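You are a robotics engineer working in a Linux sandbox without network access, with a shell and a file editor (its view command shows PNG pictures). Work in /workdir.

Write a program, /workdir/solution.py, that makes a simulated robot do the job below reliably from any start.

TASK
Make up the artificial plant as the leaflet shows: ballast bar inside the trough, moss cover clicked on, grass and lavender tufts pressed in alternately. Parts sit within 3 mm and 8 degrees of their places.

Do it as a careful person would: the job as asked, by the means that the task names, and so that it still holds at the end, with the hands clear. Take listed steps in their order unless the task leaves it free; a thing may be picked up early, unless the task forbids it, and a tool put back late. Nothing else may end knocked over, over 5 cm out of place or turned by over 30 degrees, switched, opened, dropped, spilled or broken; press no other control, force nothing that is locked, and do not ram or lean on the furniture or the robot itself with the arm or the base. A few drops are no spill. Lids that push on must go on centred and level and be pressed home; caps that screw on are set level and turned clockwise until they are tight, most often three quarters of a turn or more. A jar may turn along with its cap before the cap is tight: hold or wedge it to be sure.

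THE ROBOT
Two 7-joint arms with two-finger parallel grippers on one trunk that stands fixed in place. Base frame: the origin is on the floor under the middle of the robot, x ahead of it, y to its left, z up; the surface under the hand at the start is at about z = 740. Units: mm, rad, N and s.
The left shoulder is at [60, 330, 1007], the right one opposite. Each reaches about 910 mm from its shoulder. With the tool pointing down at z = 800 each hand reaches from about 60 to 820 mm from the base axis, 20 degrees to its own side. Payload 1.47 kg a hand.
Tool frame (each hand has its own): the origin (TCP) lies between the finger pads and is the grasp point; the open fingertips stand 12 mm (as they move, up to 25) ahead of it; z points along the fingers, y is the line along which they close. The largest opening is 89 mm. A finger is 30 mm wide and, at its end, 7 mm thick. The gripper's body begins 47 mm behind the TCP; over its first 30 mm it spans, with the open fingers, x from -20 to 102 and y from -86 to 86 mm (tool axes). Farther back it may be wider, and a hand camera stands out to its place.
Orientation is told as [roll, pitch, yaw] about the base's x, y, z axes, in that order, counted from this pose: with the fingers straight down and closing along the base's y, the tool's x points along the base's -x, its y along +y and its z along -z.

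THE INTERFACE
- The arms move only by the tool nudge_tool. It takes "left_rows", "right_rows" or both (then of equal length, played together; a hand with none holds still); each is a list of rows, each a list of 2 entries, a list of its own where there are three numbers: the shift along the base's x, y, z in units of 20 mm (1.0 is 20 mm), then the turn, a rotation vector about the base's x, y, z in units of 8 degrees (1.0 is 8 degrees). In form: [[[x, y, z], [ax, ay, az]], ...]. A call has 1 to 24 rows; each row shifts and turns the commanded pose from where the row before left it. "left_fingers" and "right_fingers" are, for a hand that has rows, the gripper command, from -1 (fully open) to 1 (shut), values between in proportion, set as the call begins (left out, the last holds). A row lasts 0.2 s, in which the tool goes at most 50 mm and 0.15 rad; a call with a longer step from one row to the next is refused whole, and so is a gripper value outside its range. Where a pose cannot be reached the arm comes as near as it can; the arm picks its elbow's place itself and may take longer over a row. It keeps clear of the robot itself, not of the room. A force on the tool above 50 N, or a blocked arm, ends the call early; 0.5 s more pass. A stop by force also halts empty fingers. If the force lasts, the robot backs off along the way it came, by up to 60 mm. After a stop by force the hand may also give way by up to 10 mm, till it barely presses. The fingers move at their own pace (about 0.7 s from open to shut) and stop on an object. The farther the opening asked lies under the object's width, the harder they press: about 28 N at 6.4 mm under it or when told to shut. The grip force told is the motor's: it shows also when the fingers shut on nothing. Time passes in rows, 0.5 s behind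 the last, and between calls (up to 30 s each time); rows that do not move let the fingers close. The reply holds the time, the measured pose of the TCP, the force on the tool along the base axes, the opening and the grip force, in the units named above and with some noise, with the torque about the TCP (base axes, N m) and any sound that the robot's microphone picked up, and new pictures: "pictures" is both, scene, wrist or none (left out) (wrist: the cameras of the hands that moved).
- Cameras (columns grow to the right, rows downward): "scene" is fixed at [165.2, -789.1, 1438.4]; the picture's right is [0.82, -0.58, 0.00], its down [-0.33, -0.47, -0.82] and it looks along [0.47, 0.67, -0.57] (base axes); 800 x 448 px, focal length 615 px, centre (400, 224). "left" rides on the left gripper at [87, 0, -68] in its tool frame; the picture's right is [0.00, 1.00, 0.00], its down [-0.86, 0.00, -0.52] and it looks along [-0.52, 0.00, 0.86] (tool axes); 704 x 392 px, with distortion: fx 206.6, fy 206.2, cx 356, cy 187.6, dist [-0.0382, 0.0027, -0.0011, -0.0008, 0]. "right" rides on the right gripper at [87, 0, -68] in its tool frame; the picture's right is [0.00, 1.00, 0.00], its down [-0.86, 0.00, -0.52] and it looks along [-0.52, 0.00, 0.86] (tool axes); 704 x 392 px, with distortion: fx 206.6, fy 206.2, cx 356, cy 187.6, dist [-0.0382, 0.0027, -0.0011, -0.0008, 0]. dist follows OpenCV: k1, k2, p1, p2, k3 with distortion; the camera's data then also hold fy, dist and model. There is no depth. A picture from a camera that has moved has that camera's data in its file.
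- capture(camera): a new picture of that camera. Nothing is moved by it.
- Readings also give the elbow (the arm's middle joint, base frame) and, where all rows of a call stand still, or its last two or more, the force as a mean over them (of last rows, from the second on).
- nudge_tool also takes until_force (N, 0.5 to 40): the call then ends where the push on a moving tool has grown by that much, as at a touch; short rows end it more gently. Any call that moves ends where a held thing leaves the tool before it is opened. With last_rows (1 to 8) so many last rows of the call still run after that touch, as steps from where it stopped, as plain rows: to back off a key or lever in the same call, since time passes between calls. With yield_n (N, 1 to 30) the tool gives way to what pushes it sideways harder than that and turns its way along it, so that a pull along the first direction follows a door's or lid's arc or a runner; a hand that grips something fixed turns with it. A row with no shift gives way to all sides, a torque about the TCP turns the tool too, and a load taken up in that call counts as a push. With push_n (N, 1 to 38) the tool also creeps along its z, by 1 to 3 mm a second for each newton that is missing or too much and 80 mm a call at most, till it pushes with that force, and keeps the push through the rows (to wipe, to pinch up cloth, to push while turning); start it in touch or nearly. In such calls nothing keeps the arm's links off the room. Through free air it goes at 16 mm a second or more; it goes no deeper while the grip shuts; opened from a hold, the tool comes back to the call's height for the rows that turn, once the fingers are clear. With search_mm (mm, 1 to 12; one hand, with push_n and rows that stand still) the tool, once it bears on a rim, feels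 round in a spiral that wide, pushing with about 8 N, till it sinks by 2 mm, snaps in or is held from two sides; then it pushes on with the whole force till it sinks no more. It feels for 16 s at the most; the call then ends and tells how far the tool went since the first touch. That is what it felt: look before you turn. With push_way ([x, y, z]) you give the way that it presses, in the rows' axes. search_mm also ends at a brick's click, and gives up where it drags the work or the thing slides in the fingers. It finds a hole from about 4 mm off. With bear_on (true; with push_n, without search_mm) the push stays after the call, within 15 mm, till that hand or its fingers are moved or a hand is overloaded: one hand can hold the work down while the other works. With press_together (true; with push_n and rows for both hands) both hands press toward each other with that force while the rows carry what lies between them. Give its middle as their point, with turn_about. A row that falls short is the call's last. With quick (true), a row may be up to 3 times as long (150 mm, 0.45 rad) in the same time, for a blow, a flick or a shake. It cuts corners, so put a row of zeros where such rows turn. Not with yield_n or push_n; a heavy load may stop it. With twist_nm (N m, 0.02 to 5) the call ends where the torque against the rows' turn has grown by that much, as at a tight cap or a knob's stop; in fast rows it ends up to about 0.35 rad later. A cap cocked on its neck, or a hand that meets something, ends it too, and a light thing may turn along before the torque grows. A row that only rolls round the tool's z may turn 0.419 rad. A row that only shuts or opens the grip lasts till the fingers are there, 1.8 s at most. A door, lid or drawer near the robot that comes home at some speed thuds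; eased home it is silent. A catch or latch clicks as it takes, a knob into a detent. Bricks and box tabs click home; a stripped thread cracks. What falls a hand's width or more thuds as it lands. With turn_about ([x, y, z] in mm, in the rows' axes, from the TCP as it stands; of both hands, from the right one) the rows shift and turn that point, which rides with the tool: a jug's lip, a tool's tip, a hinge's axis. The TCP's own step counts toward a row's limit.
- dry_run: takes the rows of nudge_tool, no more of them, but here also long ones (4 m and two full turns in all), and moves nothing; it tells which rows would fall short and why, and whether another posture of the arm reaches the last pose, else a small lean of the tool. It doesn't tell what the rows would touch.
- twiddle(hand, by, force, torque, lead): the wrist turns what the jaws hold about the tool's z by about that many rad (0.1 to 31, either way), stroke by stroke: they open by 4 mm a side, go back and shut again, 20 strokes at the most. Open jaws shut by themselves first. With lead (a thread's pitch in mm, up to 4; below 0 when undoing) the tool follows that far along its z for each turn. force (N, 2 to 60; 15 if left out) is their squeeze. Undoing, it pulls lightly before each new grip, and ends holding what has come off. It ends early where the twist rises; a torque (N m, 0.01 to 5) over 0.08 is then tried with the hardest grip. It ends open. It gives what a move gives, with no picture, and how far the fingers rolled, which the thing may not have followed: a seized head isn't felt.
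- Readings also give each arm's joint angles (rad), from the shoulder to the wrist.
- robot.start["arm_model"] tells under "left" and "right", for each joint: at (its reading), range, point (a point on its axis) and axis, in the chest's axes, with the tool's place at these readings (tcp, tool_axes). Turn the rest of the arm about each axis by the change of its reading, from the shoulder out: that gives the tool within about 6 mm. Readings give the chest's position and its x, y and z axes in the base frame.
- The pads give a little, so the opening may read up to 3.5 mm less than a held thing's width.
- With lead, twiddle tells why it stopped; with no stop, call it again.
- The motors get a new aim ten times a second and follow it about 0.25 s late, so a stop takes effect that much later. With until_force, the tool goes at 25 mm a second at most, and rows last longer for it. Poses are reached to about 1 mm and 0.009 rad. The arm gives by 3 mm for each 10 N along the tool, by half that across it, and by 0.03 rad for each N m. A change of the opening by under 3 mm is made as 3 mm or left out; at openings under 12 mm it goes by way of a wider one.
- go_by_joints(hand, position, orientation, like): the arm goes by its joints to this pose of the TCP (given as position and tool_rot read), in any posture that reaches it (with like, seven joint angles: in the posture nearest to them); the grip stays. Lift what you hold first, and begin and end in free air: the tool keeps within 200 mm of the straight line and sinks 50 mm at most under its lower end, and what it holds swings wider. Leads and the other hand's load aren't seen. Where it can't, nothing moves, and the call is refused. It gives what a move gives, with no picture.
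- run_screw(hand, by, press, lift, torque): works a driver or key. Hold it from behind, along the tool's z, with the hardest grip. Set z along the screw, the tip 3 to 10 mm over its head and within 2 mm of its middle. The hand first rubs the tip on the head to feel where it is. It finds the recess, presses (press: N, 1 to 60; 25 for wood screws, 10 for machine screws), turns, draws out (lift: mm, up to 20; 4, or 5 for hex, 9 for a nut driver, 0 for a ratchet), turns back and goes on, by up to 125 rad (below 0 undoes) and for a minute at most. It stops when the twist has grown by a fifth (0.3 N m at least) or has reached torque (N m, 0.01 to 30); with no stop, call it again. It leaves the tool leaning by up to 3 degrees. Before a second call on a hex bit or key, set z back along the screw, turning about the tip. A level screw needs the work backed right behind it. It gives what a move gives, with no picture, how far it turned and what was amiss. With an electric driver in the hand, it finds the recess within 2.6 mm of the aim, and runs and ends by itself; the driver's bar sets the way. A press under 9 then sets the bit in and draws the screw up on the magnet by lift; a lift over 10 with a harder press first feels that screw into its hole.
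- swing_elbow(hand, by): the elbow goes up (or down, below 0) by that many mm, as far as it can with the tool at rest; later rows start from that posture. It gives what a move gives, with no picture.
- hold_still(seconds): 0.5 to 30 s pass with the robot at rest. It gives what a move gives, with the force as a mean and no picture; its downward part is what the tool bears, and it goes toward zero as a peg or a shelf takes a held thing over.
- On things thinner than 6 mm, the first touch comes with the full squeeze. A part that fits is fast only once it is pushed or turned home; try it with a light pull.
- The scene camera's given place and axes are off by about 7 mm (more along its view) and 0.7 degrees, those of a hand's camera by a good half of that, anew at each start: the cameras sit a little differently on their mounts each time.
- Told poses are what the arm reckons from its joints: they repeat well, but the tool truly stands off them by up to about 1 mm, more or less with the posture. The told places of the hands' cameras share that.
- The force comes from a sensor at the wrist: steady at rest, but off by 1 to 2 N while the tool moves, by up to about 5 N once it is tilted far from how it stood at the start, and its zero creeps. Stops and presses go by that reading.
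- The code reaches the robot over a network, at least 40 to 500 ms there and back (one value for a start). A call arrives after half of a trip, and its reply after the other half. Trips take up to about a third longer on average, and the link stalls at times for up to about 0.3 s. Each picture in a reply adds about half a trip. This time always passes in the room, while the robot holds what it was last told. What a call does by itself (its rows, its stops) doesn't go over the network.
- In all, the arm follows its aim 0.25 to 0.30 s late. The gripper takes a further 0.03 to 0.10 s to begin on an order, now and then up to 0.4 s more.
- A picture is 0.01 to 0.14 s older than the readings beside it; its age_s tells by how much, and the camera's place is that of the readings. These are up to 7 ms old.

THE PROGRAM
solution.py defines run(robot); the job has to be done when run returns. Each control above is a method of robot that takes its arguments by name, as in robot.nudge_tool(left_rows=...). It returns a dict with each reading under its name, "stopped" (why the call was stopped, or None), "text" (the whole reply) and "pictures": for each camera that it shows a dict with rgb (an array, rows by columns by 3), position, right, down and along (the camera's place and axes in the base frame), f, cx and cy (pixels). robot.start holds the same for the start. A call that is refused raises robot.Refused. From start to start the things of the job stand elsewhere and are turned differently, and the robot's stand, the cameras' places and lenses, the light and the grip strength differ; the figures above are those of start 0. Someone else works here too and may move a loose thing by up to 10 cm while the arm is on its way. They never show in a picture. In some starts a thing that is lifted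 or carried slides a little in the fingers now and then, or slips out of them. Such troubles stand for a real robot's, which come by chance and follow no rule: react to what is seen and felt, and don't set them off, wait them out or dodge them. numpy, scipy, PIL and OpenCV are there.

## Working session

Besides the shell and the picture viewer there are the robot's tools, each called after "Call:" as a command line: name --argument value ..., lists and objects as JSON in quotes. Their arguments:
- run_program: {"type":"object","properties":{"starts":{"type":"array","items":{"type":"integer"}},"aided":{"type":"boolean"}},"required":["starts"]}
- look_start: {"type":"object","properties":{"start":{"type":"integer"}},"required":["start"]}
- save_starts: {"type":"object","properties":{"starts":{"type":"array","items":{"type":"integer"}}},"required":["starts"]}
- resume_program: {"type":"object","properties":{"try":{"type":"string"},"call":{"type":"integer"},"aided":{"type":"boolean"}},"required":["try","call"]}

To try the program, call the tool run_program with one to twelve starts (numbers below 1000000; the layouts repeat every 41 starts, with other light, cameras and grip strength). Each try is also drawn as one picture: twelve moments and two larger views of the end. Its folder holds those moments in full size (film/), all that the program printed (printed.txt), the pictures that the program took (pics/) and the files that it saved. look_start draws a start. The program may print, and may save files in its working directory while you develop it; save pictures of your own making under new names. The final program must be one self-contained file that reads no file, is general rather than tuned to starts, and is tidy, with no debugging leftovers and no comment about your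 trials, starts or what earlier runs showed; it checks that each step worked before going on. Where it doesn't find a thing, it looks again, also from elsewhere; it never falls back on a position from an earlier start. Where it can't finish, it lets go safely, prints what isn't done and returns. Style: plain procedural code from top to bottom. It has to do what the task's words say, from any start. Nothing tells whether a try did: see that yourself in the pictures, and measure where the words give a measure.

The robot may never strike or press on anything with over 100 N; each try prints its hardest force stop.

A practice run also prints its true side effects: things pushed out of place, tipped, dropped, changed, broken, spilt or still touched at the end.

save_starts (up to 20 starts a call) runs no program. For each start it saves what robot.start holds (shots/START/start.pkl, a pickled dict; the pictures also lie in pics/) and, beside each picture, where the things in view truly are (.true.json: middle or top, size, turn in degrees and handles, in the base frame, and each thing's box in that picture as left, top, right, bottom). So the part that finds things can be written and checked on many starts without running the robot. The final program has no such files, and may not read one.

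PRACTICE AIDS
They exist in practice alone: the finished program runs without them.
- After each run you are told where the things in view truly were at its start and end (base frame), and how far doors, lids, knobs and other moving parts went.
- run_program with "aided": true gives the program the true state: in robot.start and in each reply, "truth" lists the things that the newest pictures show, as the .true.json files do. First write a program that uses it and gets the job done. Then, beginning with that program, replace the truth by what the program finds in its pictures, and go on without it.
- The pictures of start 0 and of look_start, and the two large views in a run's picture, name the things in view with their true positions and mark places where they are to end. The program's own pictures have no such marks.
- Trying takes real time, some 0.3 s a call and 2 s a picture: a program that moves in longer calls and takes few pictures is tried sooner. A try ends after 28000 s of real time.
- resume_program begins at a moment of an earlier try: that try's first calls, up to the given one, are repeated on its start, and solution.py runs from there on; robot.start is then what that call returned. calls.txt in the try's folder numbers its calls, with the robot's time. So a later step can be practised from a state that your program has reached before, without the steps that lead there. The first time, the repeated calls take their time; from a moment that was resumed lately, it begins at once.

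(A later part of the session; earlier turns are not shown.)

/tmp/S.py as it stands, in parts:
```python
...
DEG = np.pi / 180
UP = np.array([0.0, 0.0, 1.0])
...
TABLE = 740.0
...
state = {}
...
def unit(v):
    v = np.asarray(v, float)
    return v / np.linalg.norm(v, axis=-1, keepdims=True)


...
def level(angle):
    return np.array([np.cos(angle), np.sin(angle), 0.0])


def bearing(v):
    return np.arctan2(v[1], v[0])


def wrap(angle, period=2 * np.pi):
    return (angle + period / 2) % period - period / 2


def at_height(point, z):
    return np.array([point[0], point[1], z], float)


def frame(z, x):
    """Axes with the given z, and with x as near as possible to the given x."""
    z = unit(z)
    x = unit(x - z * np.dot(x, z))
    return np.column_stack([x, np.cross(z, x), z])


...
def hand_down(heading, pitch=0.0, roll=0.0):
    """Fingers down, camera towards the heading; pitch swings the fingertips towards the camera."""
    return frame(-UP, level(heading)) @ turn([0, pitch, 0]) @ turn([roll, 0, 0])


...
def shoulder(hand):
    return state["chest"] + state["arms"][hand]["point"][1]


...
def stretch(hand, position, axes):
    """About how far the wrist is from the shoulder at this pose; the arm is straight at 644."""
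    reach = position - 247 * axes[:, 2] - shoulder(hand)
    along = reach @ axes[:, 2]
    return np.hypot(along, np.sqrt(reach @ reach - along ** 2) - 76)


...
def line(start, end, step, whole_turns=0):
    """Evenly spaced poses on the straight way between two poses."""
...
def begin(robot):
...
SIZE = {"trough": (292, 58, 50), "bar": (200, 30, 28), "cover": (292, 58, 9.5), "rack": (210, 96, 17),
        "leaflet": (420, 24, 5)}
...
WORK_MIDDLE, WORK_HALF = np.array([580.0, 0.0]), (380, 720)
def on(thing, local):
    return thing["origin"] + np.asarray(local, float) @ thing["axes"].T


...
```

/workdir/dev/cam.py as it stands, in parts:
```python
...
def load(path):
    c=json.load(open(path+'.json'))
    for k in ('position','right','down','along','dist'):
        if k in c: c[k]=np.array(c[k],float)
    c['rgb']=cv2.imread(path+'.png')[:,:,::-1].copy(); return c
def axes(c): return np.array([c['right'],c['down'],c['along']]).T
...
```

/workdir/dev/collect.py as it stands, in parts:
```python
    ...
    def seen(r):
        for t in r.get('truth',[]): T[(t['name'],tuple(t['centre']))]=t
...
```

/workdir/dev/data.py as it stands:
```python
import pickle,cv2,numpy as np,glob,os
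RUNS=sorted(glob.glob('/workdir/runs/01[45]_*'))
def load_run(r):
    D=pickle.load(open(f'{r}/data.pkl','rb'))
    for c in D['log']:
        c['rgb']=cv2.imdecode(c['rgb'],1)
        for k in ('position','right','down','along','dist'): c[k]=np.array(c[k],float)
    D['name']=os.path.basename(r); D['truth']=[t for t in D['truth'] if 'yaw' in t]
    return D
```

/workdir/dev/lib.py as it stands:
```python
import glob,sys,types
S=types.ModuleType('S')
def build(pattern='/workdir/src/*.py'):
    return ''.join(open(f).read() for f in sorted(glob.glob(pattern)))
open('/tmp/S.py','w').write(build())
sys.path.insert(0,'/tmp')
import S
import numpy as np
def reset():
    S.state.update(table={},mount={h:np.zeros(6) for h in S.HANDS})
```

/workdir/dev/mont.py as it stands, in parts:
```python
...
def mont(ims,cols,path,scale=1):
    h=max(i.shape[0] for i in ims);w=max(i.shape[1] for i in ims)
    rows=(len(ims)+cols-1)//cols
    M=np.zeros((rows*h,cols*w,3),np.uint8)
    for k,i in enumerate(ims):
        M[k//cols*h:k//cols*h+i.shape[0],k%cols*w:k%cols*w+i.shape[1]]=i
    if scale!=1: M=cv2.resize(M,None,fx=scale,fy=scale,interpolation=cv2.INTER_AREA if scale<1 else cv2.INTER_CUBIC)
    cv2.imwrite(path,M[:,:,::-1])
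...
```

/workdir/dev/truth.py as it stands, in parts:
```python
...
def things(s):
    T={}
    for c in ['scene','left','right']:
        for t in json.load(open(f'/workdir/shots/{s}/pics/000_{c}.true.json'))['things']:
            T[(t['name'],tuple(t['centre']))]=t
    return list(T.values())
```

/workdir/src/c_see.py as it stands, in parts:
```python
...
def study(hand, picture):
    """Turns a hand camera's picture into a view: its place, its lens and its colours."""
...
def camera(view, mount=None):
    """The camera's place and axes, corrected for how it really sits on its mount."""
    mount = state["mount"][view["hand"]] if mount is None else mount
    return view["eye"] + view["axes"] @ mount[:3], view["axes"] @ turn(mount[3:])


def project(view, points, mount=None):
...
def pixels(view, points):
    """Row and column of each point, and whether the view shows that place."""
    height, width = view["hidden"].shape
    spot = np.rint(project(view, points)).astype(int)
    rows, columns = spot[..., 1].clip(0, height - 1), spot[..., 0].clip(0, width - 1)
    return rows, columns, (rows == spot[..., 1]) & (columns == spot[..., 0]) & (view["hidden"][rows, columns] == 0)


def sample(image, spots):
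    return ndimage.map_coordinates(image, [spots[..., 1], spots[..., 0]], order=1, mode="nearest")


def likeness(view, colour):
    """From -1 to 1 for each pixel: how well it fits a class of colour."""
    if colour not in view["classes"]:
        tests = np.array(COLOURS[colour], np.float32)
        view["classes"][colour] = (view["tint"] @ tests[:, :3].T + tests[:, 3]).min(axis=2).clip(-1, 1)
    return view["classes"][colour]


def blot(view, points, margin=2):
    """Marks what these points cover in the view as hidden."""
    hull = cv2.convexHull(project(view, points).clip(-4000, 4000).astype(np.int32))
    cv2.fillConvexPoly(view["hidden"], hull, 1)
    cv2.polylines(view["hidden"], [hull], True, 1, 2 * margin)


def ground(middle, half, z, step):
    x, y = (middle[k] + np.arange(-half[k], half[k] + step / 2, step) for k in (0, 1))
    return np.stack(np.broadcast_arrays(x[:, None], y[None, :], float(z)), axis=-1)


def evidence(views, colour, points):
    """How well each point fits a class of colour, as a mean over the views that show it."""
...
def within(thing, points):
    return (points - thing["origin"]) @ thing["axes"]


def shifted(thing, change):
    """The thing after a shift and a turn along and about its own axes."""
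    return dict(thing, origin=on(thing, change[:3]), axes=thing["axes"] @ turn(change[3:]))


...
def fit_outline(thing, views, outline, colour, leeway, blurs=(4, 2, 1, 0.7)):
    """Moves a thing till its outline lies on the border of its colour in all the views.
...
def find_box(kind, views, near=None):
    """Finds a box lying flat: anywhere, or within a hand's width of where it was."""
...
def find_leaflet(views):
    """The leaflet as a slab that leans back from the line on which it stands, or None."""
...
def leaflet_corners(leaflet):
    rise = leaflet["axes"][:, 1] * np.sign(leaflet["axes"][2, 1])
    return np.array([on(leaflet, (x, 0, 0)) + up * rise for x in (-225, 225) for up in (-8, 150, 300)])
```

```bash
cd /workdir && cat > src/d_rings.py <<'E'

# ---------------------------------------------------------------- sockets and camera mounts

SOCKETS = np.array([(39.0 * k, 0.0, 0.0) for k in range(-3, 4)])
MOUNT_LEEWAY = np.array([5, 5, 5, 0.01, 0.01, 0.01])


def find_rings(view, cover):
    """The numbers of the open sockets that the view shows, and the pixel of each one's pale ring."""
    step = 0.5
    patch, core = ground((0, 0), (24, 24), 0, step), ground((0, 0), (11, 11), 0, step)
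    radius, sector = np.linalg.norm(core, axis=2), np.arctan2(core[..., 1], core[..., 0]) // (np.pi / 3)
    ring, moss = (radius > 5) & (radius < 8), (radius > 8) & (radius <= 11)
    numbers, spots = [], []
    for number, socket in enumerate(SOCKETS):
        light = np.exp(sample(view["tint"][..., 2], project(view, on(cover, socket + patch))))
        match = cv2.matchTemplate(light, np.float32(ring / ring.sum() - moss / moss.sum()), cv2.TM_CCORR)
        i, j = np.add(np.unravel_index(match[1:-1, 1:-1].argmax(), np.subtract(match.shape, 2)), 1)
        window = light[i:i + len(core), j:j + len(core)]
        contrast = min(window[ring & (sector == k)].mean() / window[moss & (sector == k)].mean() for k in range(-3, 3))
        if contrast < 1.12 or match[i, j] < match.max():
            continue
        fine = [(b - a) / (4 * top - 2 * a - 2 * b) for a, top, b in (match[i - 1:i + 2, j], match[i, j - 1:j + 2])]
        middle = socket + patch[i + len(core) // 2, j + len(core) // 2] + step * np.r_[fine, 0]
        if pixels(view, on(cover, middle + core))[2].all():
            numbers.append(number)
            spots.append(project(view, on(cover, middle)))
    return numbers, np.reshape(spots, (-1, 2))


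def fit_rings(cover, views, leeway, with_mount=False):
    """Moves the cover, and if asked the camera on its mount, till the rings are where they are seen.

    Gives the cover, the mount, how many rings there were and their mean distance in pixels.
    """
    sightings = [(view, *find_rings(view, cover)) for view in views]
    count = sum(len(numbers) for _, numbers, _ in sightings)
    scale = np.r_[leeway, MOUNT_LEEWAY * with_mount]
    mount = state["mount"][views[0]["hand"]]

    def misfit(values):
        moved, tried = shifted(cover, (values * scale)[:6]), mount + (values * scale)[6:]
        return np.concatenate([(project(view, on(moved, SOCKETS[numbers]), tried) - spots).ravel()
                               for view, numbers, spots in sightings] + [0.5 * values])

    best = least_squares(misfit, np.zeros(12), loss="soft_l1")
    error = np.sqrt(np.sum(best.fun[:2 * count] ** 2) / max(count, 1))
    return shifted(cover, (best.x * scale)[:6]), mount + (best.x * scale)[6:], count, error
E
cat > dev/t_cal.py <<'E'
import sys,time; sys.path.insert(0,'/workdir/dev')
from data import *; from lib import *
np.set_printoptions(suppress=True,linewidth=200)
def err(b,t): return f"{(b['origin'][:2]-t['centre'][:2]).round(1)} {np.degrees(S.wrap(S.bearing(b['axes'][:,0])-np.radians(t['yaw']),np.pi)):.1f}"
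for r in RUNS:
    D=load_run(r); reset(); t0=time.time()
    V=[S.study(c['hand'],c) for c in D['log'] if c['tag']=='survey']
    B={k:S.find_box(k,V) for k in ('trough','bar','cover')}
    T={k:[t for t in D['truth'] if k in t['name']][-1] for k in B}
    C=[S.study('right',c) for c in D['log'] if c['tag'] in('cal',)]
    cov,m,n,e=S.fit_rings(B['cover'],C,(15,15,0,0,0,0.1),True)
    S.state['mount']['right']=m
    out=f"{D['name'][4:]} n{n} e{e:.2f} {m[:3].round(1)} {np.degrees(m[3:]).round(2)} {err(cov,T['cover'])}"
    for k,tag in (('cover','moss'),('bar','ballast'),('trough','trough')):
        v=[S.study('right',c) for c in D['log'] if c['tag']==tag]
        b=S.find_box(k,v,B[k]); out+=f" | {k} {err(b,T[k])} {b['fit']:.2f}"
        if k=='cover':
            c2,_,n,e=S.fit_rings(b,v,(5,5,0,0,0,0.1)); out+=f" r {err(c2,T[k])} e{e:.2f}"
    print(out)
E
python3 dev/t_cal.py
```

```text
start43 n17 e0.09 [ 1.4 -1.8  6. ] [-0.15  0.02 -0.  ] [-0.3 -1.6] -0.1 | cover [-0.1 -1.5] -0.1 1.00 r [-0.7 -1.4] -0.1 e0.04 | bar [-0.9 -1.7] -0.3 1.00 | trough [-0.7 -1.8] -0.9 1.00
start47 n19 e0.11 [ 2.8 -1.2 -4.2] [-0.42 -0.06 -0.08] [1.7 0.4] 0.4 | cover [2.2 0.7] 0.4 1.00 r [1.8 0.7] 0.3 e0.04 | bar [1.5 1.1] 0.2 1.00 | trough [0.8 1.2] -0.1 1.00
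start41 n19 e0.11 [1.4 4.6 2.3] [-0.23  0.12  0.05] [-0.3  2.4] 0.5 | cover [0.2 2.5] 0.5 1.00 r [-0.1  2.4] 0.5 e0.05 | bar [0.2 1.8] 0.7 1.00 | trough [-0.3  2.4] 0.7 1.00
start42 n19 e0.14 [-1.8  0.1 -1.7] [ 0.03 -0.09 -0.03] [-0.7 -0.4] 0.3 | cover [-0.7 -0.1] 0.3 1.00 r [-0.6 -0.2] 0.3 e0.11 | bar [-1.6  1.1] -0.3 0.97 | trough [-2.9  0.9] 0.3 1.00
start44 n8 e0.07 [-0.4 -1.3  3.2] [-0.01 -0.04 -0.02] [-1.2  0.3] 0.3 | cover [-1.8  1.8] 0.4 1.00 r [-1.7  1.3] 0.4 e0.27 | bar [-1.2  0.9] -0.2 1.00 | trough [-2.   0.5] -0.1 1.00
start45 n19 e0.09 [-3.6  1.3 -0. ] [-0.01 -0.45 -0.22] [ 0.7 -0.6] -0.4 | cover [ 0.8 -0.3] -0.5 1.00 r [ 0.5 -0.4] -0.5 e0.04 | bar [ 1.  -0.2] -0.5 1.00 | trough [ 1.1 -0.3] -0.9 1.00
start46 n19 e0.11 [2.8 2.5 1.6] [-0.26 -0.23 -0.17] [-0.7  1.6] -0.4 | cover [-0.7  1.4] -0.4 1.00 r [-1.1  1.4] -0.5 e0.05 | bar [-0.8  0.9] 0.5 1.00 | trough [-1.   0.8] 0.3 1.00
start49 n19 e0.13 [-2.  -0.4 -3.6] [ 0.04 -0.21 -0.09] [ 0.2 -1.1] -0.1 | cover [ 0.3 -1. ] -0.1 1.00 r [ 0.3 -1. ] -0.2 e0.05 | bar [ 0.5 -0.6] -0.4 1.00 | trough [ 0.6 -1.5] -0.3 1.00
start53 n19 e0.11 [2.5 1.4 2.5] [ 0.21  0.01 -0.01] [-1.6 -0.8] -0.6 | cover [-0.9 -0.8] -0.6 1.00 r [-1.5 -0.8] -0.6 e0.08 | bar [-1.3 -0.7] -0.2 1.00 | trough [-1.7 -1.4] 0.0 1.00
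start54 n19 e0.21 [ 4.1 -0.8 -0.5] [-0.06  0.44  0.19] [2.3 0.9] -0.1 | cover [3.7 1.1] -0.1 1.00 r [2.7 1.1] -0.1 e0.10 | bar [1.8 1.9] -0.0 1.00 | trough [1.6 1.7] 0.3 1.00
start55 n19 e0.08 [1.9 0.5 3.6] [-0.25  0.28  0.14] [1.  0.6] -0.5 | cover [1.2 0.9] -0.5 1.00 r [0.5 0.8] -0.5 e0.04 | bar [1.9 1.2] -0.2 1.00 | trough [1.4 0.7] -0.8 1.00
start56 n19 e0.19 [-0.1  2.7  1.4] [-0.13 -0.29 -0.15] [ 0.9 -1.3] -0.2 | cover [ 0.7 -1.2] -0.1 1.00 r [ 0.6 -1.2] -0.2 e0.03 | bar [ 0.7 -1.1] 0.3 1.00 | trough [-0.2 -0.2] 0.3 1.00
start57 n17 e0.10 [ 2.1 -0.5 -7.6] [ 0.08 -0.12 -0.09] [1.1 1.1] -0.3 | cover [2.  1.3] -0.3 1.00 r [1.1 1.3] -0.4 e0.14 | bar [1.8 0.9] -0.0 0.92 | trough [1.3 0.8] 0.1 0.99
start59 n19 e0.12 [-1.6  2.9 -0.4] [0.09 0.47 0.3 ] [-0.5 -1.1] -0.0 | cover [-0.6 -1.2] 0.0 1.00 r [-0.9 -1.4] -0.0 e0.07 | bar [-0.8 -0.1] 0.1 1.00 | trough [-0.9 -1.6] 0.3 1.00
```

```bash
cd /workdir && cat > src/e_tufts.py <<'E'

# ---------------------------------------------------------------- finding the tufts

KINDS = ("grass", "lavender")
PROFILE = ([0, 3, 11.9, 12, 34.5, 62, 70, 80, 90], [1.5, 3.5, 3.5, 7, 7, 16, 16, 13, 4])
LYING_SLOPE, LYING_TIP = 10.6 * DEG, 5.0
COLLAR = [(3, 0), (8, 0)] + [(s, t) for s in (15, 20, 25, 30) for t in (-4, 0, 4)]
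STEMS = [(s, t * (s - 18) / 4.5) for s in (37, 43, 49, 55) for t in (-1, 0, 1)]
HEAD = [(s, t) for s in (67, 73, 79) for t in (-9, -3, 3, 9)]
BESIDE = [(s, side * t) for side in (-1, 1) for s, t in ((-6, 2), (2, 8), (7, 8), (15, 11), (20, 11), (25, 11), (30, 11),
                                                       (40, 17), (52, 24), (66, 26), (80, 26), (97, 7))]


def tuft_at(kind, tip, direction):
    return {"kind": kind, "origin": np.array(tip, float),
            "axes": np.roll(frame(direction, np.cross(UP, direction) + (1e-6, 0, 0)), 1, axis=1)}


def along(tuft, distance):
    return tuft["origin"] + np.multiply.outer(distance, tuft["axes"][:, 0])


def slope(tuft):
    return np.arcsin(tuft["axes"][2, 0])


def tuft_hull(tuft):
    return on(tuft, [(s, r * np.cos(a), r * np.sin(a)) for s, r in ((0, 5), (12, 9), (55, 22), (80, 23), (92, 12))
                     for a in np.arange(8) * np.pi / 4])


def tuft_scores(views, tips, directions):
    """For each guess at a tuft's place, how well the views bear it out as grass and as lavender."""
    s, t = np.array(COLLAR + STEMS + HEAD + BESIDE).T
    collar, stems, head, beside = np.split(np.arange(len(s)), np.cumsum([len(COLLAR), len(STEMS), len(HEAD)]))
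    total, weight = np.zeros((2, len(tips))), np.full(len(tips), 0.25)
    for view in views:
        sight = tips + 45 * directions - camera(view)[0]
        across = np.cross(directions, unit(sight))
        broadside = np.linalg.norm(across, axis=1)
        rows, columns, seen = pixels(view, tips[:, None] + s[:, None] * directions[:, None]
                                     + t[:, None] * (across / broadside[:, None])[:, None])
        seen &= likeness(view, "trough")[rows, columns] < 0.5
        green, blade, bloom = (likeness(view, name)[rows, columns] * seen for name in ("green", "blade", "bloom"))
        plant = np.maximum(green, bloom)
        smooth = np.minimum(green, -blade)[:, collar].mean(axis=1) - plant[:, beside].mean(axis=1)
        common = smooth * broadside ** 2 + plant[:, np.r_[collar, stems, head]].mean(axis=1) * (2 - 2 * broadside ** 2)
        grass = (green + blade)[:, np.r_[stems, head]].mean(axis=1)
        lavender = plant[:, stems].mean(axis=1) + np.maximum(bloom, 0.3 * np.minimum(green, -blade) - 0.7)[:, head].mean(axis=1)
        nearness = (300 / np.linalg.norm(sight, axis=1)).clip(0, 2) ** 2
        total += nearness * (common + np.array([grass, lavender])) / 4
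        weight += nearness * (0.2 + 0.8 * seen.mean(axis=1))
    return total / weight


def resting_odds(tips, directions, boxes):
    """A small bonus for lying on the table, a malus for hanging in the air or being sunk in it."""
    s, radius = np.array([2.0, 13, 66]), np.array([2.0, 7, 16])
    points = tips[:, None] + s[:, None] * directions[:, None]
    heights = points[..., 2] - TABLE - radius * np.sqrt(1 - directions[:, 2:] ** 2)
    rise = np.maximum(heights[:, :2].min(axis=1), heights[:, 2])
    propped = np.zeros(len(tips), bool)
    for box in boxes:
        propped |= (np.abs(within(box, points)[..., :2]) < np.array(SIZE[box["kind"]][:2]) / 2 + 20).all(axis=2).any(axis=1)
    return -np.minimum(0.02 * np.abs(rise), np.where(propped, 0.06, 1)) + 0.03 * np.minimum(heights.min(axis=1) + 1, 0)


def best_tuft(views, heads, boxes):
    """The best match for a tuft whose head is at one of these places, and its score."""
    dice = state["dice"]
    heads = heads[dice.integers(len(heads), size=2500)]
    slopes = dice.choice(np.array([10.6, 10.6, 10.6, -10, 28, 89]) * DEG, len(heads))
    headings = dice.uniform(0, 2 * np.pi, len(heads))
    directions = np.column_stack([np.cos(slopes) * np.cos(headings), np.cos(slopes) * np.sin(headings), np.sin(slopes)])
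    middles = heads - 23 * directions
    for spread in (8, 6, 4.5, 3, 2, 1.5, 1, 0.7, 0.5):
        tips = middles - 45 * directions
        scores = tuft_scores(views, tips, directions) + resting_odds(tips, directions, boxes)
        order = np.argsort(-scores.max(axis=0))[:int(8 + 6 * spread)]
        best, kind = order[0], scores[:, order[0]].argmax()
        found = dict(tuft_at(KINDS[kind], tips[best], directions[best]), score=scores[kind, best])
        parents = np.tile(order, 16)
        jitter = dice.normal(0, spread, (2, len(parents), 3)) * (np.arange(len(parents)) >= len(order))[:, None]
        middles = middles[parents] + jitter[0] * (0.7, 0.7, 0.4)
        directions = unit(directions[parents] + jitter[1] * (0.025, 0.025, 0.015))
    return found


def find_tufts(views, boxes, middle=WORK_MIDDLE, half=WORK_HALF, most=7):
    """All the tufts that the views show in a patch of the table, the clearest first."""
    views = [dict(view, hidden=view["hidden"].copy()) for view in views]
    places = np.vstack([ground(middle, half, z, 6).reshape(-1, 3) for z in (757, 770, 813)])
    foliage = np.maximum(evidence(views, "blade", places), evidence(views, "bloom", places))
    places, tufts = places[foliage > 0], []
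    for _ in range(most + 3):
        places = places[np.maximum(evidence(views, "blade", places), evidence(views, "bloom", places)) > 0]
        if len(places) < 3 or len(tufts) == most:
            break
        tuft = best_tuft(views, places, boxes)
        if tuft["score"] < 0.2:
            break
        tufts.append(tuft)
        for view in views:
            blot(view, tuft_hull(tuft), 0)
    return tufts


def collar_outline(tuft, eye):
    """Points on the outline of a tuft's peg and collar as seen from the eye, and the way outward from each."""
    sight = within(tuft, eye) - (15, 0, 0)
    across, axis = unit(np.cross((1, 0, 0), sight)), np.array([1.0, 0, 0])
    beyond = unit(np.cross(sight, across))
    beyond *= -np.sign(beyond[0])
    s = np.r_[np.arange(4, 8.5, 1.0), np.arange(14, 31, 1.0)]
    points = [s[:, None] * axis + side * np.interp(s, *PROFILE)[:, None] * across for side in (-1, 1)]
    outward = [np.tile(side * across, (len(s), 1)) for side in (-1, 1)]
    fan = np.array([np.cos(a) * beyond + np.sin(a) * across for a in np.linspace(-1, 1, 7)])
    return np.vstack(points + [3.3 * axis + 3.3 * fan]), np.vstack(outward + [fan])
E
cat > dev/t_tuft.py <<'E'
import sys,time; sys.path.insert(0,'/workdir/dev')
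from data import *; from lib import *; from mont import mont
np.set_printoptions(suppress=True,linewidth=200)
def draw(im,v,t,sc=1):
    p=(S.project(v,S.along(t,np.array([0,12,32,90.])))*sc+ (sc-1)/2).round().astype(int)
    col=(255,255,0) if t['kind']=='grass' else (255,0,255)
    cv2.line(im,tuple(p[0]),tuple(p[3]),col,1); cv2.circle(im,tuple(p[0]),2,(255,0,0),-1)
if __name__=='__main__':
  ims=[]
  for r in RUNS:
    D=load_run(r); reset(); t0=time.time()
    cs=[c for c in D['log'] if c['tag']=='survey']
    V=[S.study(c['hand'],c) for c in cs]
    L=S.find_leaflet(V)
    for v in V: S.blot(v,S.leaflet_corners(L))
    B=[S.find_box(k,V) for k in ('trough','bar','cover','rack')]
    T=S.find_tufts(V,B,most=8)
    tr=[t for t in D['truth'] if t['name'].endswith('tuft')]
    out=f"{D['name'][4:]} {len(T)} "
    for t in T:
        c=S.along(t,45.); m=min(tr,key=lambda q:np.linalg.norm(c-q['centre']))
        out+=f"| {t['score']:.2f} {'' if t['kind'] in m['name'] else 'KIND'} {np.linalg.norm(c-m['centre']):.0f} {np.degrees(S.slope(t))-(90-m['tilt']):.0f}"
    print(out,round(time.time()-t0,1))
    im=cs[0]['rgb'].copy()
    for t in T: draw(im,V[0],t)
    ims.append(im[:260,180:660])
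  mont(ims,4,'dev/a.png',1)
E
sed -i 's/S.state.update(table={},/S.state.update(dice=np.random.default_rng(0),table={},/' dev/lib.py
python3 dev/t_tuft.py
```

```text
start43 7 | 0.64  3 -1| 0.59  8 0| 0.56  8 1| 0.52  10 0| 0.55  16 -41| 0.47  2 -0| 0.42  4 0 2.4
start47 8 | 0.64  5 -1| 0.62  6 -1| 0.50  5 -1| 0.53  31 -21| 0.55  4 -2| 0.38  8 -0| 0.38  7 -0| 0.21  34 -1 2.3
start41 7 | 0.71  4 -1| 0.60  12 -1| 0.61  6 1| 0.58  7 -1| 0.55  6 0| 0.55  5 -1| 0.49  11 -2 2.2
start42 6 | 0.61  7 -1| 0.58  7 -1| 0.50  4 -2| 0.50  15 -0| 0.47  12 -2| 0.35  3 -1 2.1
start44 7 | 0.70  7 -0| 0.52  7 -1| 0.49  5 -1| 0.47  6 -1| 0.46  11 -0| 0.45  10 -1| 0.32  5 -2 2.4
start45 7 | 0.64  6 0| 0.49  8 -2| 0.42  4 -0| 0.39  2 -1| 0.49  23 -59| 0.37  4 -1| 0.24  7 -0 2.2
start46 7 | 0.68  4 -1| 0.66  8 -2| 0.58  10 -48| 0.55  7 -2| 0.52  3 0| 0.52  6 -2| 0.26  10 -0 2.3
start49 7 | 0.68  5 0| 0.63  7 -1| 0.63  4 1| 0.54  9 0| 0.49  9 1| 0.47  4 -0| 0.42  8 -0 2.3
start53 7 | 0.68  6 -0| 0.67  9 1| 0.55  8 -12| 0.63  4 -1| 0.55  9 -1| 0.53  8 3| 0.52  5 -1 2.1
start54 7 | 0.60  11 3| 0.55  7 -1| 0.51  7 -2| 0.45  6 -1| 0.51  9 0| 0.42  35 -24| 0.43  7 -1 2.2
start55 7 | 0.69  7 -11| 0.63  11 15| 0.60  4 -0| 0.59  3 0| 0.57  11 0| 0.53  7 -1| 0.45  8 -1 2.2
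start56 7 | 0.70  3 -1| 0.61  7 -0| 0.60  10 -1| 0.59  7 0| 0.53  4 -0| 0.53  3 2| 0.46  7 -1 2.3
start57 7 | 0.68  1 1| 0.64  8 -1| 0.53  8 -0| 0.52  5 -2| 0.48  3 -1| 0.45  11 0| 0.42  8 -1 2.2
start59 7 | 0.66  3 1| 0.64  6 -6| 0.60  8 -1| 0.55  10 -2| 0.53  5 -1| 0.31  22 -0| 0.38  7 -11 2.4
```

```bash
cd /workdir && python3 - <<'E'
s=open('src/e_tufts.py').read()
a=s.index("        smooth = np.minimum(green"); b=s.index("        nearness =")
s=s[:a]+'''        smooth = np.minimum(green, -blade)
        stalk = smooth[:, collar].mean(axis=1) * broadside + plant[:, collar].mean(axis=1) * (1 - broadside)
        spill = (plant[:, beside] + seen[:, beside]).mean(axis=1) * broadside
        grass = (green + blade)[:, np.r_[stems, head]].mean(axis=1)
        lavender = plant[:, stems].mean(axis=1) + np.maximum(bloom, 0.3 * green - 0.7 * seen)[:, head].mean(axis=1)
        match = (0.35 + 0.65 * broadside) * (stalk + np.array([grass, lavender])) - 0.7 * spill
'''+s[b:]
s=s.replace("total += nearness * (common + np.array([grass, lavender])) / 4","total += nearness * match / 3")
s=s.replace('''    return -np.minimum(0.02 * np.abs(rise), np.where(propped, 0.06, 1)) + 0.03 * np.minimum(heights.min(axis=1) + 1, 0)
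''','''    askew = np.minimum(np.abs(directions[:, 2] - 0.1) - 0.45, 0.97 - directions[:, 2]).clip(0, 0.2)
    return 0.03 * np.minimum(heights.min(axis=1) + 1, 0) - np.minimum(0.02 * np.abs(rise), np.where(propped, 0.04, 1)) - askew
''')
s=s.replace('tuft["score"] < 0.2','tuft["score"] < 0.1')
open('src/e_tufts.py','w').write(s)
E
python3 dev/t_tuft.py
```

```text
start43 7 | 0.56  3 -1| 0.49  10 -1| 0.43  7 -1| 0.42  10 -0| 0.41  9 -7| 0.37  2 1| 0.33  4 1 2.4
start47 7 | 0.58  6 -1| 0.55  5 -1| 0.49  4 -0| 0.38  5 -2| 0.45  30 -20| 0.26  9 -2| 0.24  8 -2 2.3
start41 7 | 0.59  5 -2| 0.47  13 -2| 0.47  5 -2| 0.46  6 -1| 0.44  2 -2| 0.43  6 0| 0.42  11 -1 2.2
start42 6 | 0.53  7 -1| 0.46  8 -2| 0.40  4 -1| 0.34  14 -2| 0.30  14 -2| 0.20  5 -2 2.1
start44 7 | 0.58  6 -0| 0.42  6 -2| 0.37  9 -2| 0.42  5 -0| 0.37  11 -0| 0.36  10 -1| 0.22  6 -1 2.3
start45 7 | 0.51  5 0| 0.36  9 -2| 0.30  6 -1| 0.28  4 -2| 0.23  2 -1| 0.20  9 -2| 0.10  7 -1 2.2
start46 7 | 0.55  8 -2| 0.53  5 -2| 0.48  6 -1| 0.44  3 1| 0.42  7 -3| 0.32  5 -7| 0.20  19 -0 2.4
start49 7 | 0.62  5 0| 0.53  6 -2| 0.52  4 1| 0.40  9 -1| 0.39  9 -1| 0.36  4 -2| 0.32  8 -2 2.4
start53 7 | 0.61  9 1| 0.56  4 -1| 0.55  7 -1| 0.46  5 -1| 0.46  8 3| 0.45  7 -13| 0.44  9 -2 2.2
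start54 7 | 0.47  10 -2| 0.43  7 -1| 0.40  7 -1| 0.32  6 -1| 0.42  6 -0| 0.33  8 -0| 0.28  9 -9 2.2
start55 7 | 0.48  10 13| 0.47  3 -2| 0.44  5 -1| 0.42  11 1| 0.36  6 -2| 0.38  8 -1| 0.26  8 -12 2.1
start56 7 | 0.56  3 -2| 0.50  7 -2| 0.47  11 -11| 0.47  8 -1| 0.47  2 0| 0.44  3 2| 0.38  7 -1 2.3
start57 7 | 0.61  8 -0| 0.53  2 0| 0.39  6 -1| 0.37  9 -2| 0.33  4 -1| 0.33  11 -0| 0.32  8 0 2.1
start59 7 | 0.55  4 -2| 0.46  6 -2| 0.44  10 -1| 0.41  4 -2| 0.25  6 -3| 0.24  4 -3| 0.27  5 -3 2.2
```

View /workdir/dev/a.png

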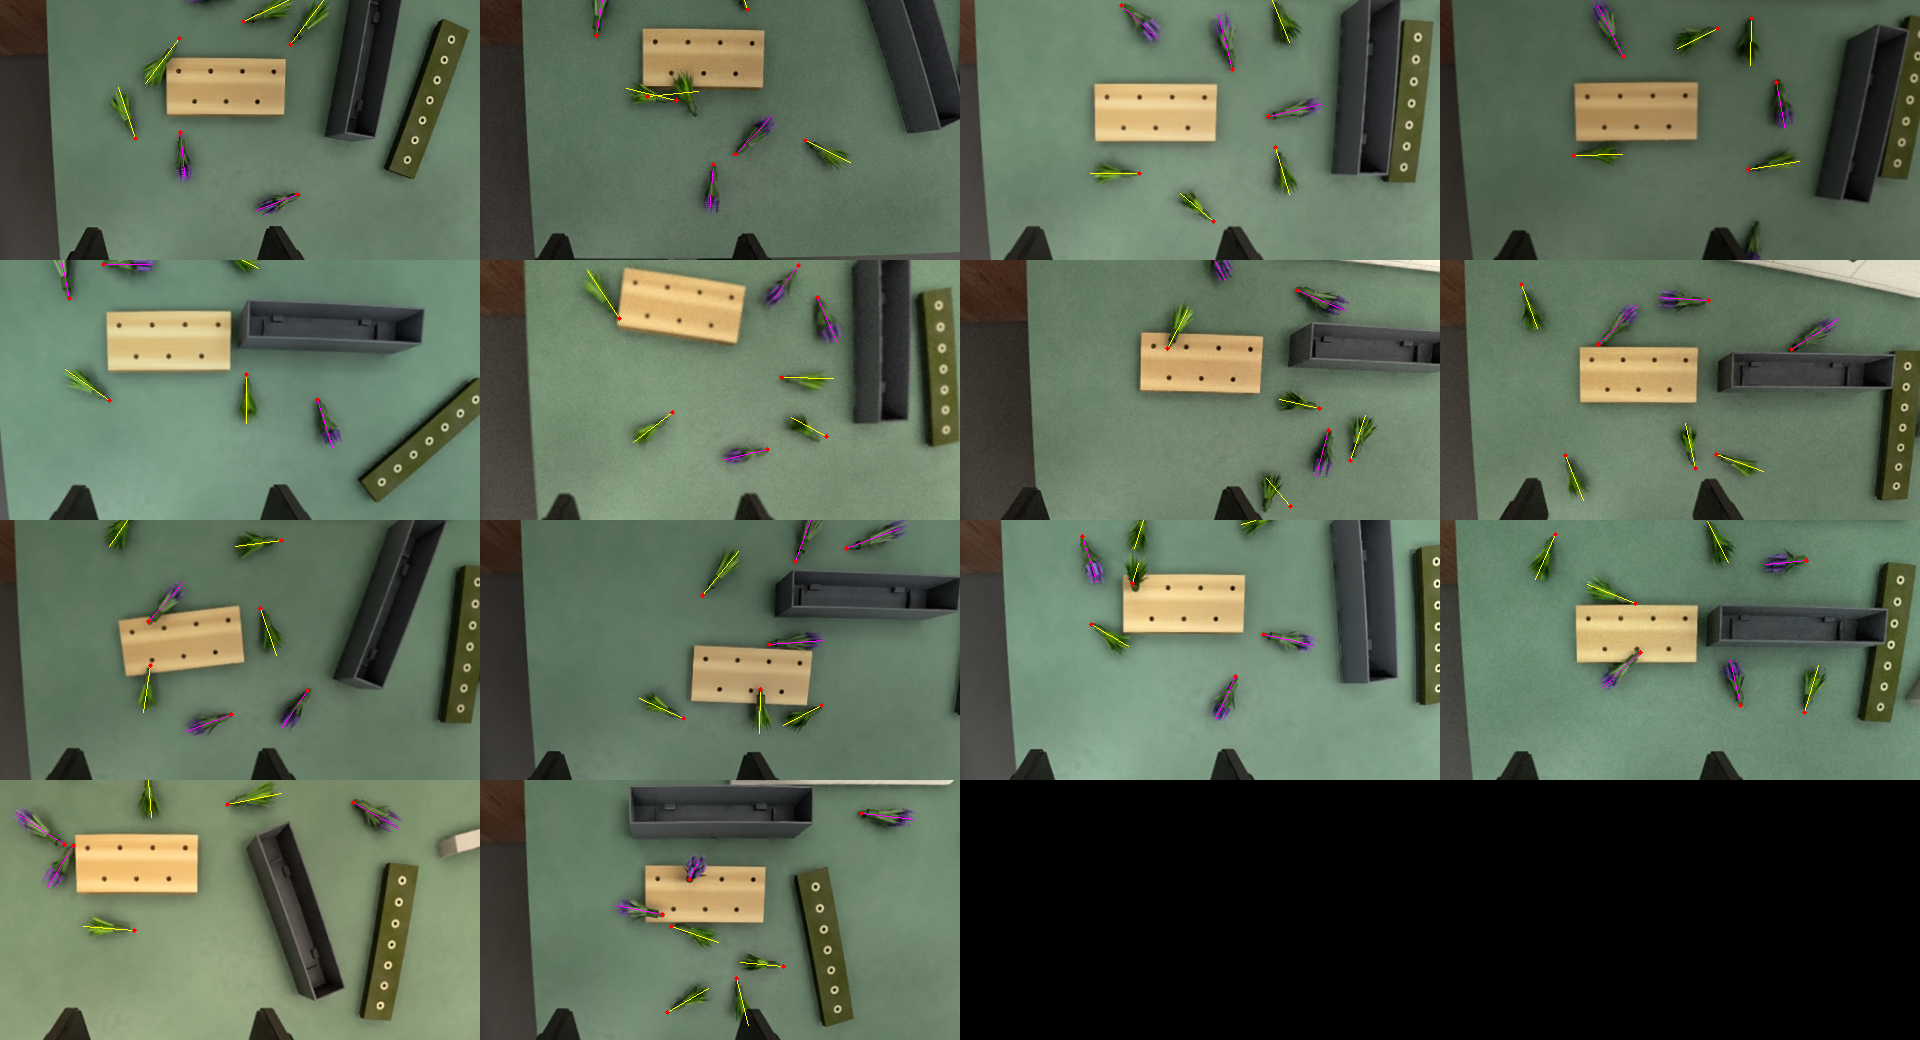

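```bash
cd /workdir && cat > dev/t_tuft2.py <<'E'
import sys,time; sys.path.insert(0,'/workdir/dev')
from data import *; from lib import *; from mont import mont
from t_tuft import draw
ims=[]; E=[]
for r in RUNS:
    D=load_run(r); reset(); t0=time.time()
    cs=[c for c in D['log'] if c['tag']=='survey']
    V=[S.study(c['hand'],c) for c in cs]
    L=S.find_leaflet(V)
    for v in V: S.blot(v,S.leaflet_corners(L))
    B=[S.find_box(k,V) for k in ('trough','bar','cover','rack')]
    C=[S.study('right',c) for c in D['log'] if c['tag'] in('cal',)]
    cov=B[2]
    for k in range(2):
        cov,m,n,e=S.fit_rings(cov,C,(15,15,0,0,0,0.1),True); S.state['mount']['right']=m
    for c in [c for c in D['log'] if c['tag']=='tuft']:
        v=S.study(c['hand'],c); S.blot(v,S.leaflet_corners(L)); tg=c['target']
        T=S.find_tufts([v],B,np.array(tg['centre']),(90,90),most=3)
        if not T: print('none',r,tg); continue
        t=min(T,key=lambda t:np.linalg.norm(S.along(t,45.)-tg['centre']))
        f=S.fit_outline(t,[v],S.collar_outline,'green',(4,4,0.3,0,0.01,0.1),(2,1,0.7))
        d=(np.array(tg['centre'])-S.along(f,45.))@f['axes']
        E.append([c['hand']=='right',tg['tilt'],t['score'],f['fit'],*d,np.degrees(S.slope(f))-(90-tg['tilt']),*S.within(f,t['origin'])[:2],np.degrees(S.wrap(S.bearing(f['axes'][:,0])-S.bearing(t['axes'][:,0])))])
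        if tg['tilt'] not in (79,80) or f['fit']<0.85 or np.linalg.norm(d)>8 or len(ims)<3:
            sc=2; im=cv2.resize(c['rgb'],None,fx=sc,fy=sc,interpolation=cv2.INTER_CUBIC); draw(im,v,f,sc)
            for p in S.project(v,S.on(f,S.collar_outline(f,S.camera(v)[0])[0]))*sc+0.5: im[int(round(p[1]))%784,int(round(p[0]))%1408]=(255,255,255)
            u=(S.project(v,np.array(tg['centre']))*sc).astype(int)
            im=cv2.copyMakeBorder(im,200,200,200,200,0)[u[1]+80:u[1]+320,u[0]+80:u[0]+320].copy()
            cv2.putText(im,f"{D['name'][9:]} t{tg['tilt']} s{t['score']:.2f} f{f['fit']:.2f} d{np.linalg.norm(d):.0f}",(2,12),0,0.42,(255,255,0)); ims.append(im)
E=np.array(E); np.set_printoptions(suppress=True,precision=2,linewidth=200)
for sel in (E[:,0]==1,E[:,0]==0):
    X=E[sel&(abs(E[:,1]-79.5)<1)]; print(len(X),'\n',np.percentile(X[:,2:],[0,10,50,90,100],axis=0))
mont(ims[:32],8,'dev/a.png',1)
E
python3 dev/t_tuft2.py
```

```text
none /workdir/runs/015_start44 {'name': 'lavender tuft', 'centre': [732.0, 363.0, 753.0], 'size': [33.0, 33.0, 90.0], 'yaw': -9.0, 'tilt': 79, 'foot_top_z': [728.0, 779.0]}
none /workdir/runs/015_start44 {'name': 'grass tuft', 'centre': [528.0, 442.0, 753.0], 'size': [33.0, 33.0, 90.0], 'yaw': -42.0, 'tilt': 79, 'foot_top_z': [723.0, 783.0]}
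none /workdir/runs/015_start56 {'name': 'grass tuft', 'centre': [677.0, 405.0, 753.0], 'size': [33.0, 33.0, 90.0], 'yaw': -109.0, 'tilt': 79, 'foot_top_z': [725.0, 781.0]}
11 
 [[ 0.62  0.78 -1.2  -1.47 -0.53 -2.22 -7.35 -3.31 -3.61]
 [ 0.63  0.8   0.44 -1.43 -0.17 -2.08 -7.2  -3.26 -2.89]
 [ 0.71  1.    1.35 -0.65  0.81 -1.45  1.    2.54  0.52]
 [ 0.77  1.    2.14  1.6   1.42 -0.23  3.09  3.56  3.13]
 [ 0.8   1.    3.95  2.77  1.49  0.55  5.54  5.01  6.3 ]]
74 
 [[  0.45   0.   -38.39 -53.55  -1.53  -2.98 -11.79  -4.37  -5.07]
 [  0.55   0.89  -3.71  -4.38  -0.81  -2.04  -7.75  -3.42  -3.38]
 [  0.65   1.     1.15  -0.06   0.16  -0.78  -3.4   -0.15  -0.38]
 [  0.76   1.     5.3    3.79   1.37   0.36   2.13   3.47   3.71]
 [  0.8    1.     8.62   6.77   7.09   1.05   5.87   4.52   6.4 ]]
```

View /workdir/dev/a.png

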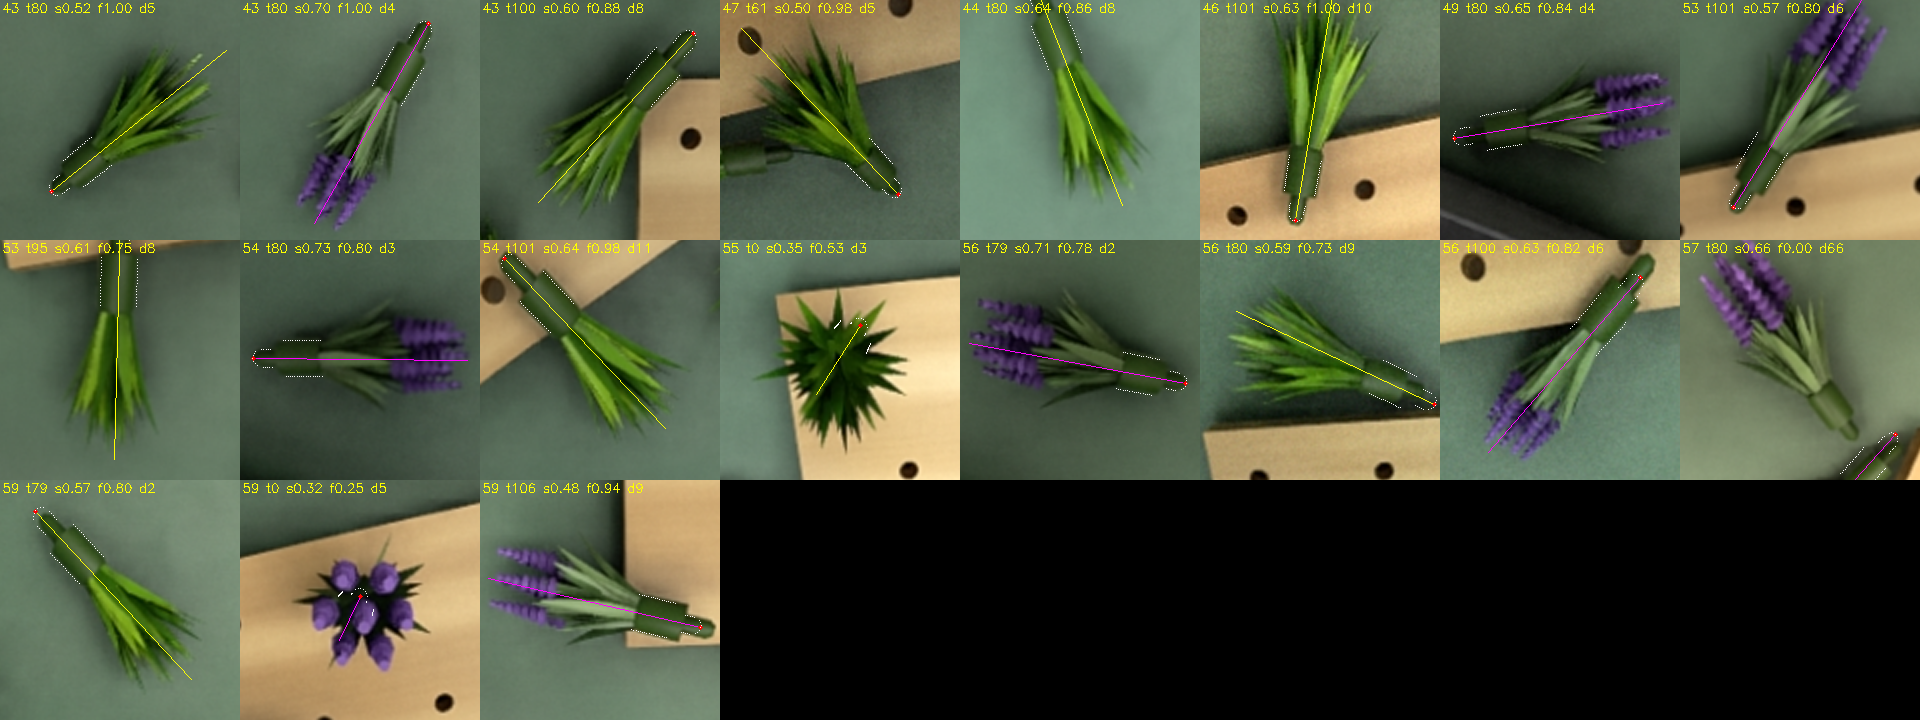

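```bash
cd /workdir && python3 - <<'E'
import sys,time; sys.path.insert(0,'/workdir/dev')
from data import *; from lib import *; from mont import mont
ims=[]
for r,cen in (('015_start44',732),('015_start44',528),('015_start56',677),('015_start57',660)):
    D=load_run('runs/'+r); reset()
    V=[S.study(c['hand'],c) for c in D['log'] if c['tag']=='survey']; L=S.find_leaflet(V)
    c=[c for c in D['log'] if c['tag']=='tuft' and c['target']['centre'][0]==cen and c['target']['centre'][1]>0][0]
    v=S.study(c['hand'],c); S.blot(v,S.leaflet_corners(L))
    M=np.dstack([S.likeness(v,k) for k in ('bloom','green','blade')])*127+128; M[v['hidden']>0]=90
    ims+=[c['rgb'],M.astype(np.uint8)]
mont(ims,4,'dev/a.png',0.65)
E
```

```text
(no output)
```

View /workdir/dev/a.png

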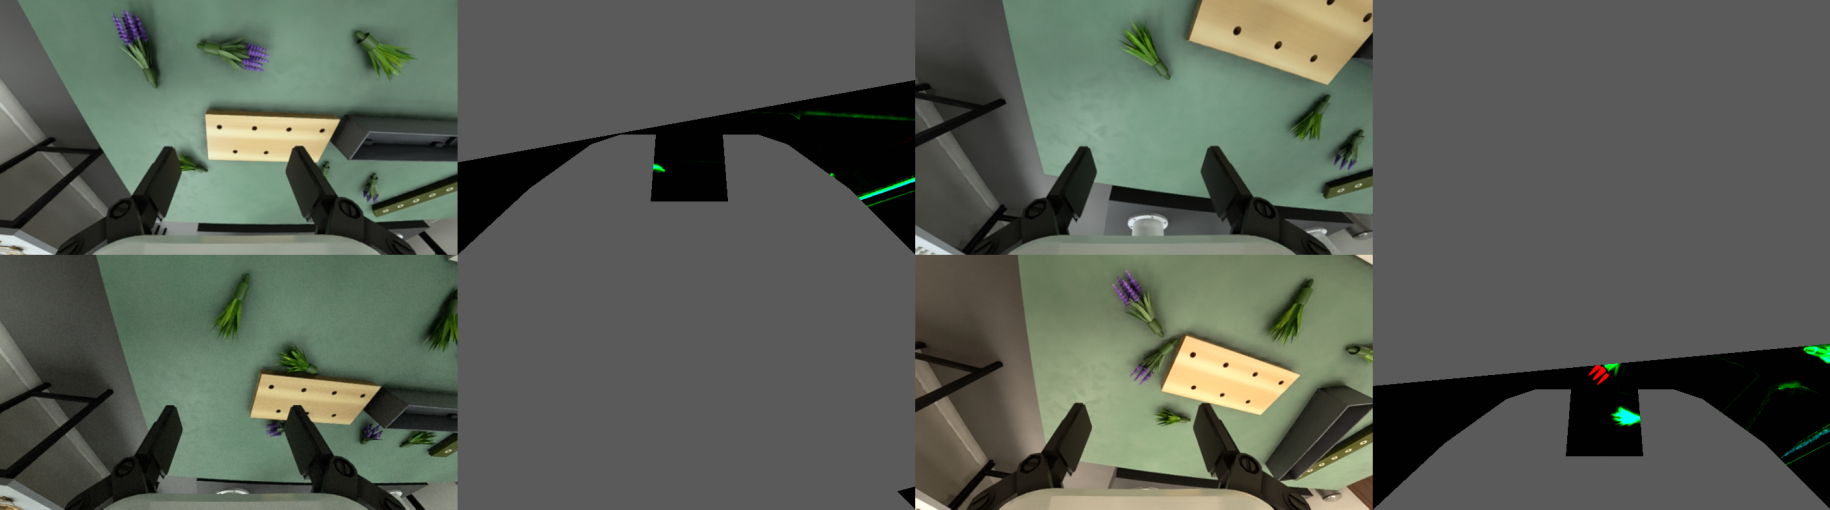

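```bash
cd /workdir && python3 - <<'E'
s=open('src/c_see.py').read()
s=s.replace('''    hull = cv2.convexHull(project(view, points).clip(-4000, 4000).astype(np.int32))
    cv2.fillConvexPoly(view["hidden"], hull, 1)
    cv2.polylines(view["hidden"], [hull], True, 1, 2 * margin)
''','''    eye, axes = camera(view)
    points = points[unit(points - eye) @ axes[:, 2] > 0.4]
    if len(points):
        hull = cv2.convexHull(np.rint(project(view, points)).astype(np.int32))
        cv2.fillConvexPoly(view["hidden"], hull, 1)
        cv2.polylines(view["hidden"], [hull], True, 1, 2 * margin + 1)
''')
s=s.replace("for x in (-225, 225) for up in (-8, 150, 300)])","for x in np.linspace(-225, 225, 16) for up in np.linspace(-8, 300, 12)])")
open('src/c_see.py','w').write(s)
E
python3 - <<'E'
import sys,pickle; sys.path.insert(0,'/workdir/dev')
from lib import *; from truth import things
class R: pass
for s in range(40):
    r=R(); r.start=pickle.load(open(f'/workdir/shots/{s}/start.pkl','rb')); S.begin(r)
    T=things(s); out=f'{s:2d}'
    def st(h,p,z): return S.stretch(h,S.at_height(p,z),S.hand_down(0))
    flag=False
    for k,z in (('ballast',800),('moss',800),('trough',850)):
        t=[t for t in T if k in t['name']]
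        if not t: out+=f' {k} ?'; continue
        t=t[0]; c=np.array(t['centre']); a=st('right',c,z); flag|=a>625
        rad=np.degrees(S.wrap(np.radians(t['yaw'])-S.bearing(c-S.shoulder('right')),np.pi))
        out+=f" | {k} {c[:2]} R{a:.0f} L{st('left',c,z):.0f} rad{rad:.0f}"
        if k=='trough':
            e=[c+x*S.level(np.radians(t['yaw'])) for x in (-117,117)]; m=max(st('right',p,880) for p in e); flag|=m>625
            out+=f" sock R{m:.0f} L{max(st('left',p,880) for p in e):.0f}"
    if flag: print(out)
print(r.start['arm_model']['left']['range'], S.shoulder('right'))
E
```

```text
 2 | ballast [ 676. -420.] R548 L896 rad-25 | moss [ 533. -193.] R418 L631 rad-34 | trough [605. -49.] R545 L595 rad-35 sock R647 L704
 3 | ballast [ 717. -388.] R585 L898 rad8 | moss [ 427. -192.] R319 L564 rad-70 | trough [619.  26.] R594 L568 rad57 sock R669 L634
 4 | ballast [ 555. -430.] R431 L832 rad-17 | moss [ 573. -264.] R443 L710 rad4 | trough [ 616. -120.] R526 L646 rad-16 sock R643 L737
 6 | ballast [ 711. -440.] R586 L933 rad-10 | moss [ 671. -345.] R537 L835 rad1 | trough [ 624. -184.] R514 L693 rad9 sock R634 L751
10 | ballast [ 774. -422.] R645 L962 rad5 | moss [ 518. -316.] R384 L717 rad0 | trough [ 609. -183.] R501 L681 rad-16 sock R617 L775
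14 | ballast [ 560. -479.] R448 L876 rad-63 | moss [ 569. -290.] R436 L727 rad5 | trough [ 610. -124.] R519 L644 rad-12 sock R638 L729
16 | ballast [ 673. -321.] R539 L819 rad-75 | moss [ 464. -127.] R378 L535 rad-31 | trough [511.  68.] R533 L454 rad-18 sock R649 L537
18 | ballast [ 715. -410.] R585 L913 rad-44 | moss [453. -35.] R417 L462 rad-21 | trough [681. 178.] R732 L570 rad52 sock R812 L614
19 | ballast [ 693. -247.] R564 L782 rad-14 | moss [607. -68.] R532 L602 rad-10 | trough [578. 114.] R613 L494 rad-55 sock R691 L613
22 | ballast [ 578. -335.] R444 L768 rad-16 | moss [ 576. -181.] R463 L652 rad-30 | trough [565.  58.] R568 L506 rad53 sock R648 L576
24 | ballast [503.  -8.] R474 L483 rad63 | moss [ 579. -222.] R456 L683 rad-24 | trough [610.  20.] R583 L563 rad58 sock R657 L632
28 | ballast [ 759. -435.] R632 L961 rad-17 | moss [ 563. -284.] R431 L719 rad-0 | trough [ 471. -157.] R381 L568 rad-14 sock R499 L640
34 | ballast [ 651. -405.] R521 L868 rad30 | moss [ 511. -263.] R382 L670 rad-7 | trough [686. -24.] R627 L649 rad72 sock R676 L730
37 | ballast [ 497. -306.] R364 L697 rad-77 | moss [ 732. -103.] R635 L725 rad63 | trough [610. -30.] R558 L588 rad61 sock R626 L663
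[[-3.05433, 3.05433], [-2.02458, 2.05949], [-3.05433, 3.05433], [-0.05236, 3.15905], [-3.05433, 3.05433], [-1.65806, 3.10669], [-3.05433, 3.05433]] [  59.9 -330.  1007. ]
```

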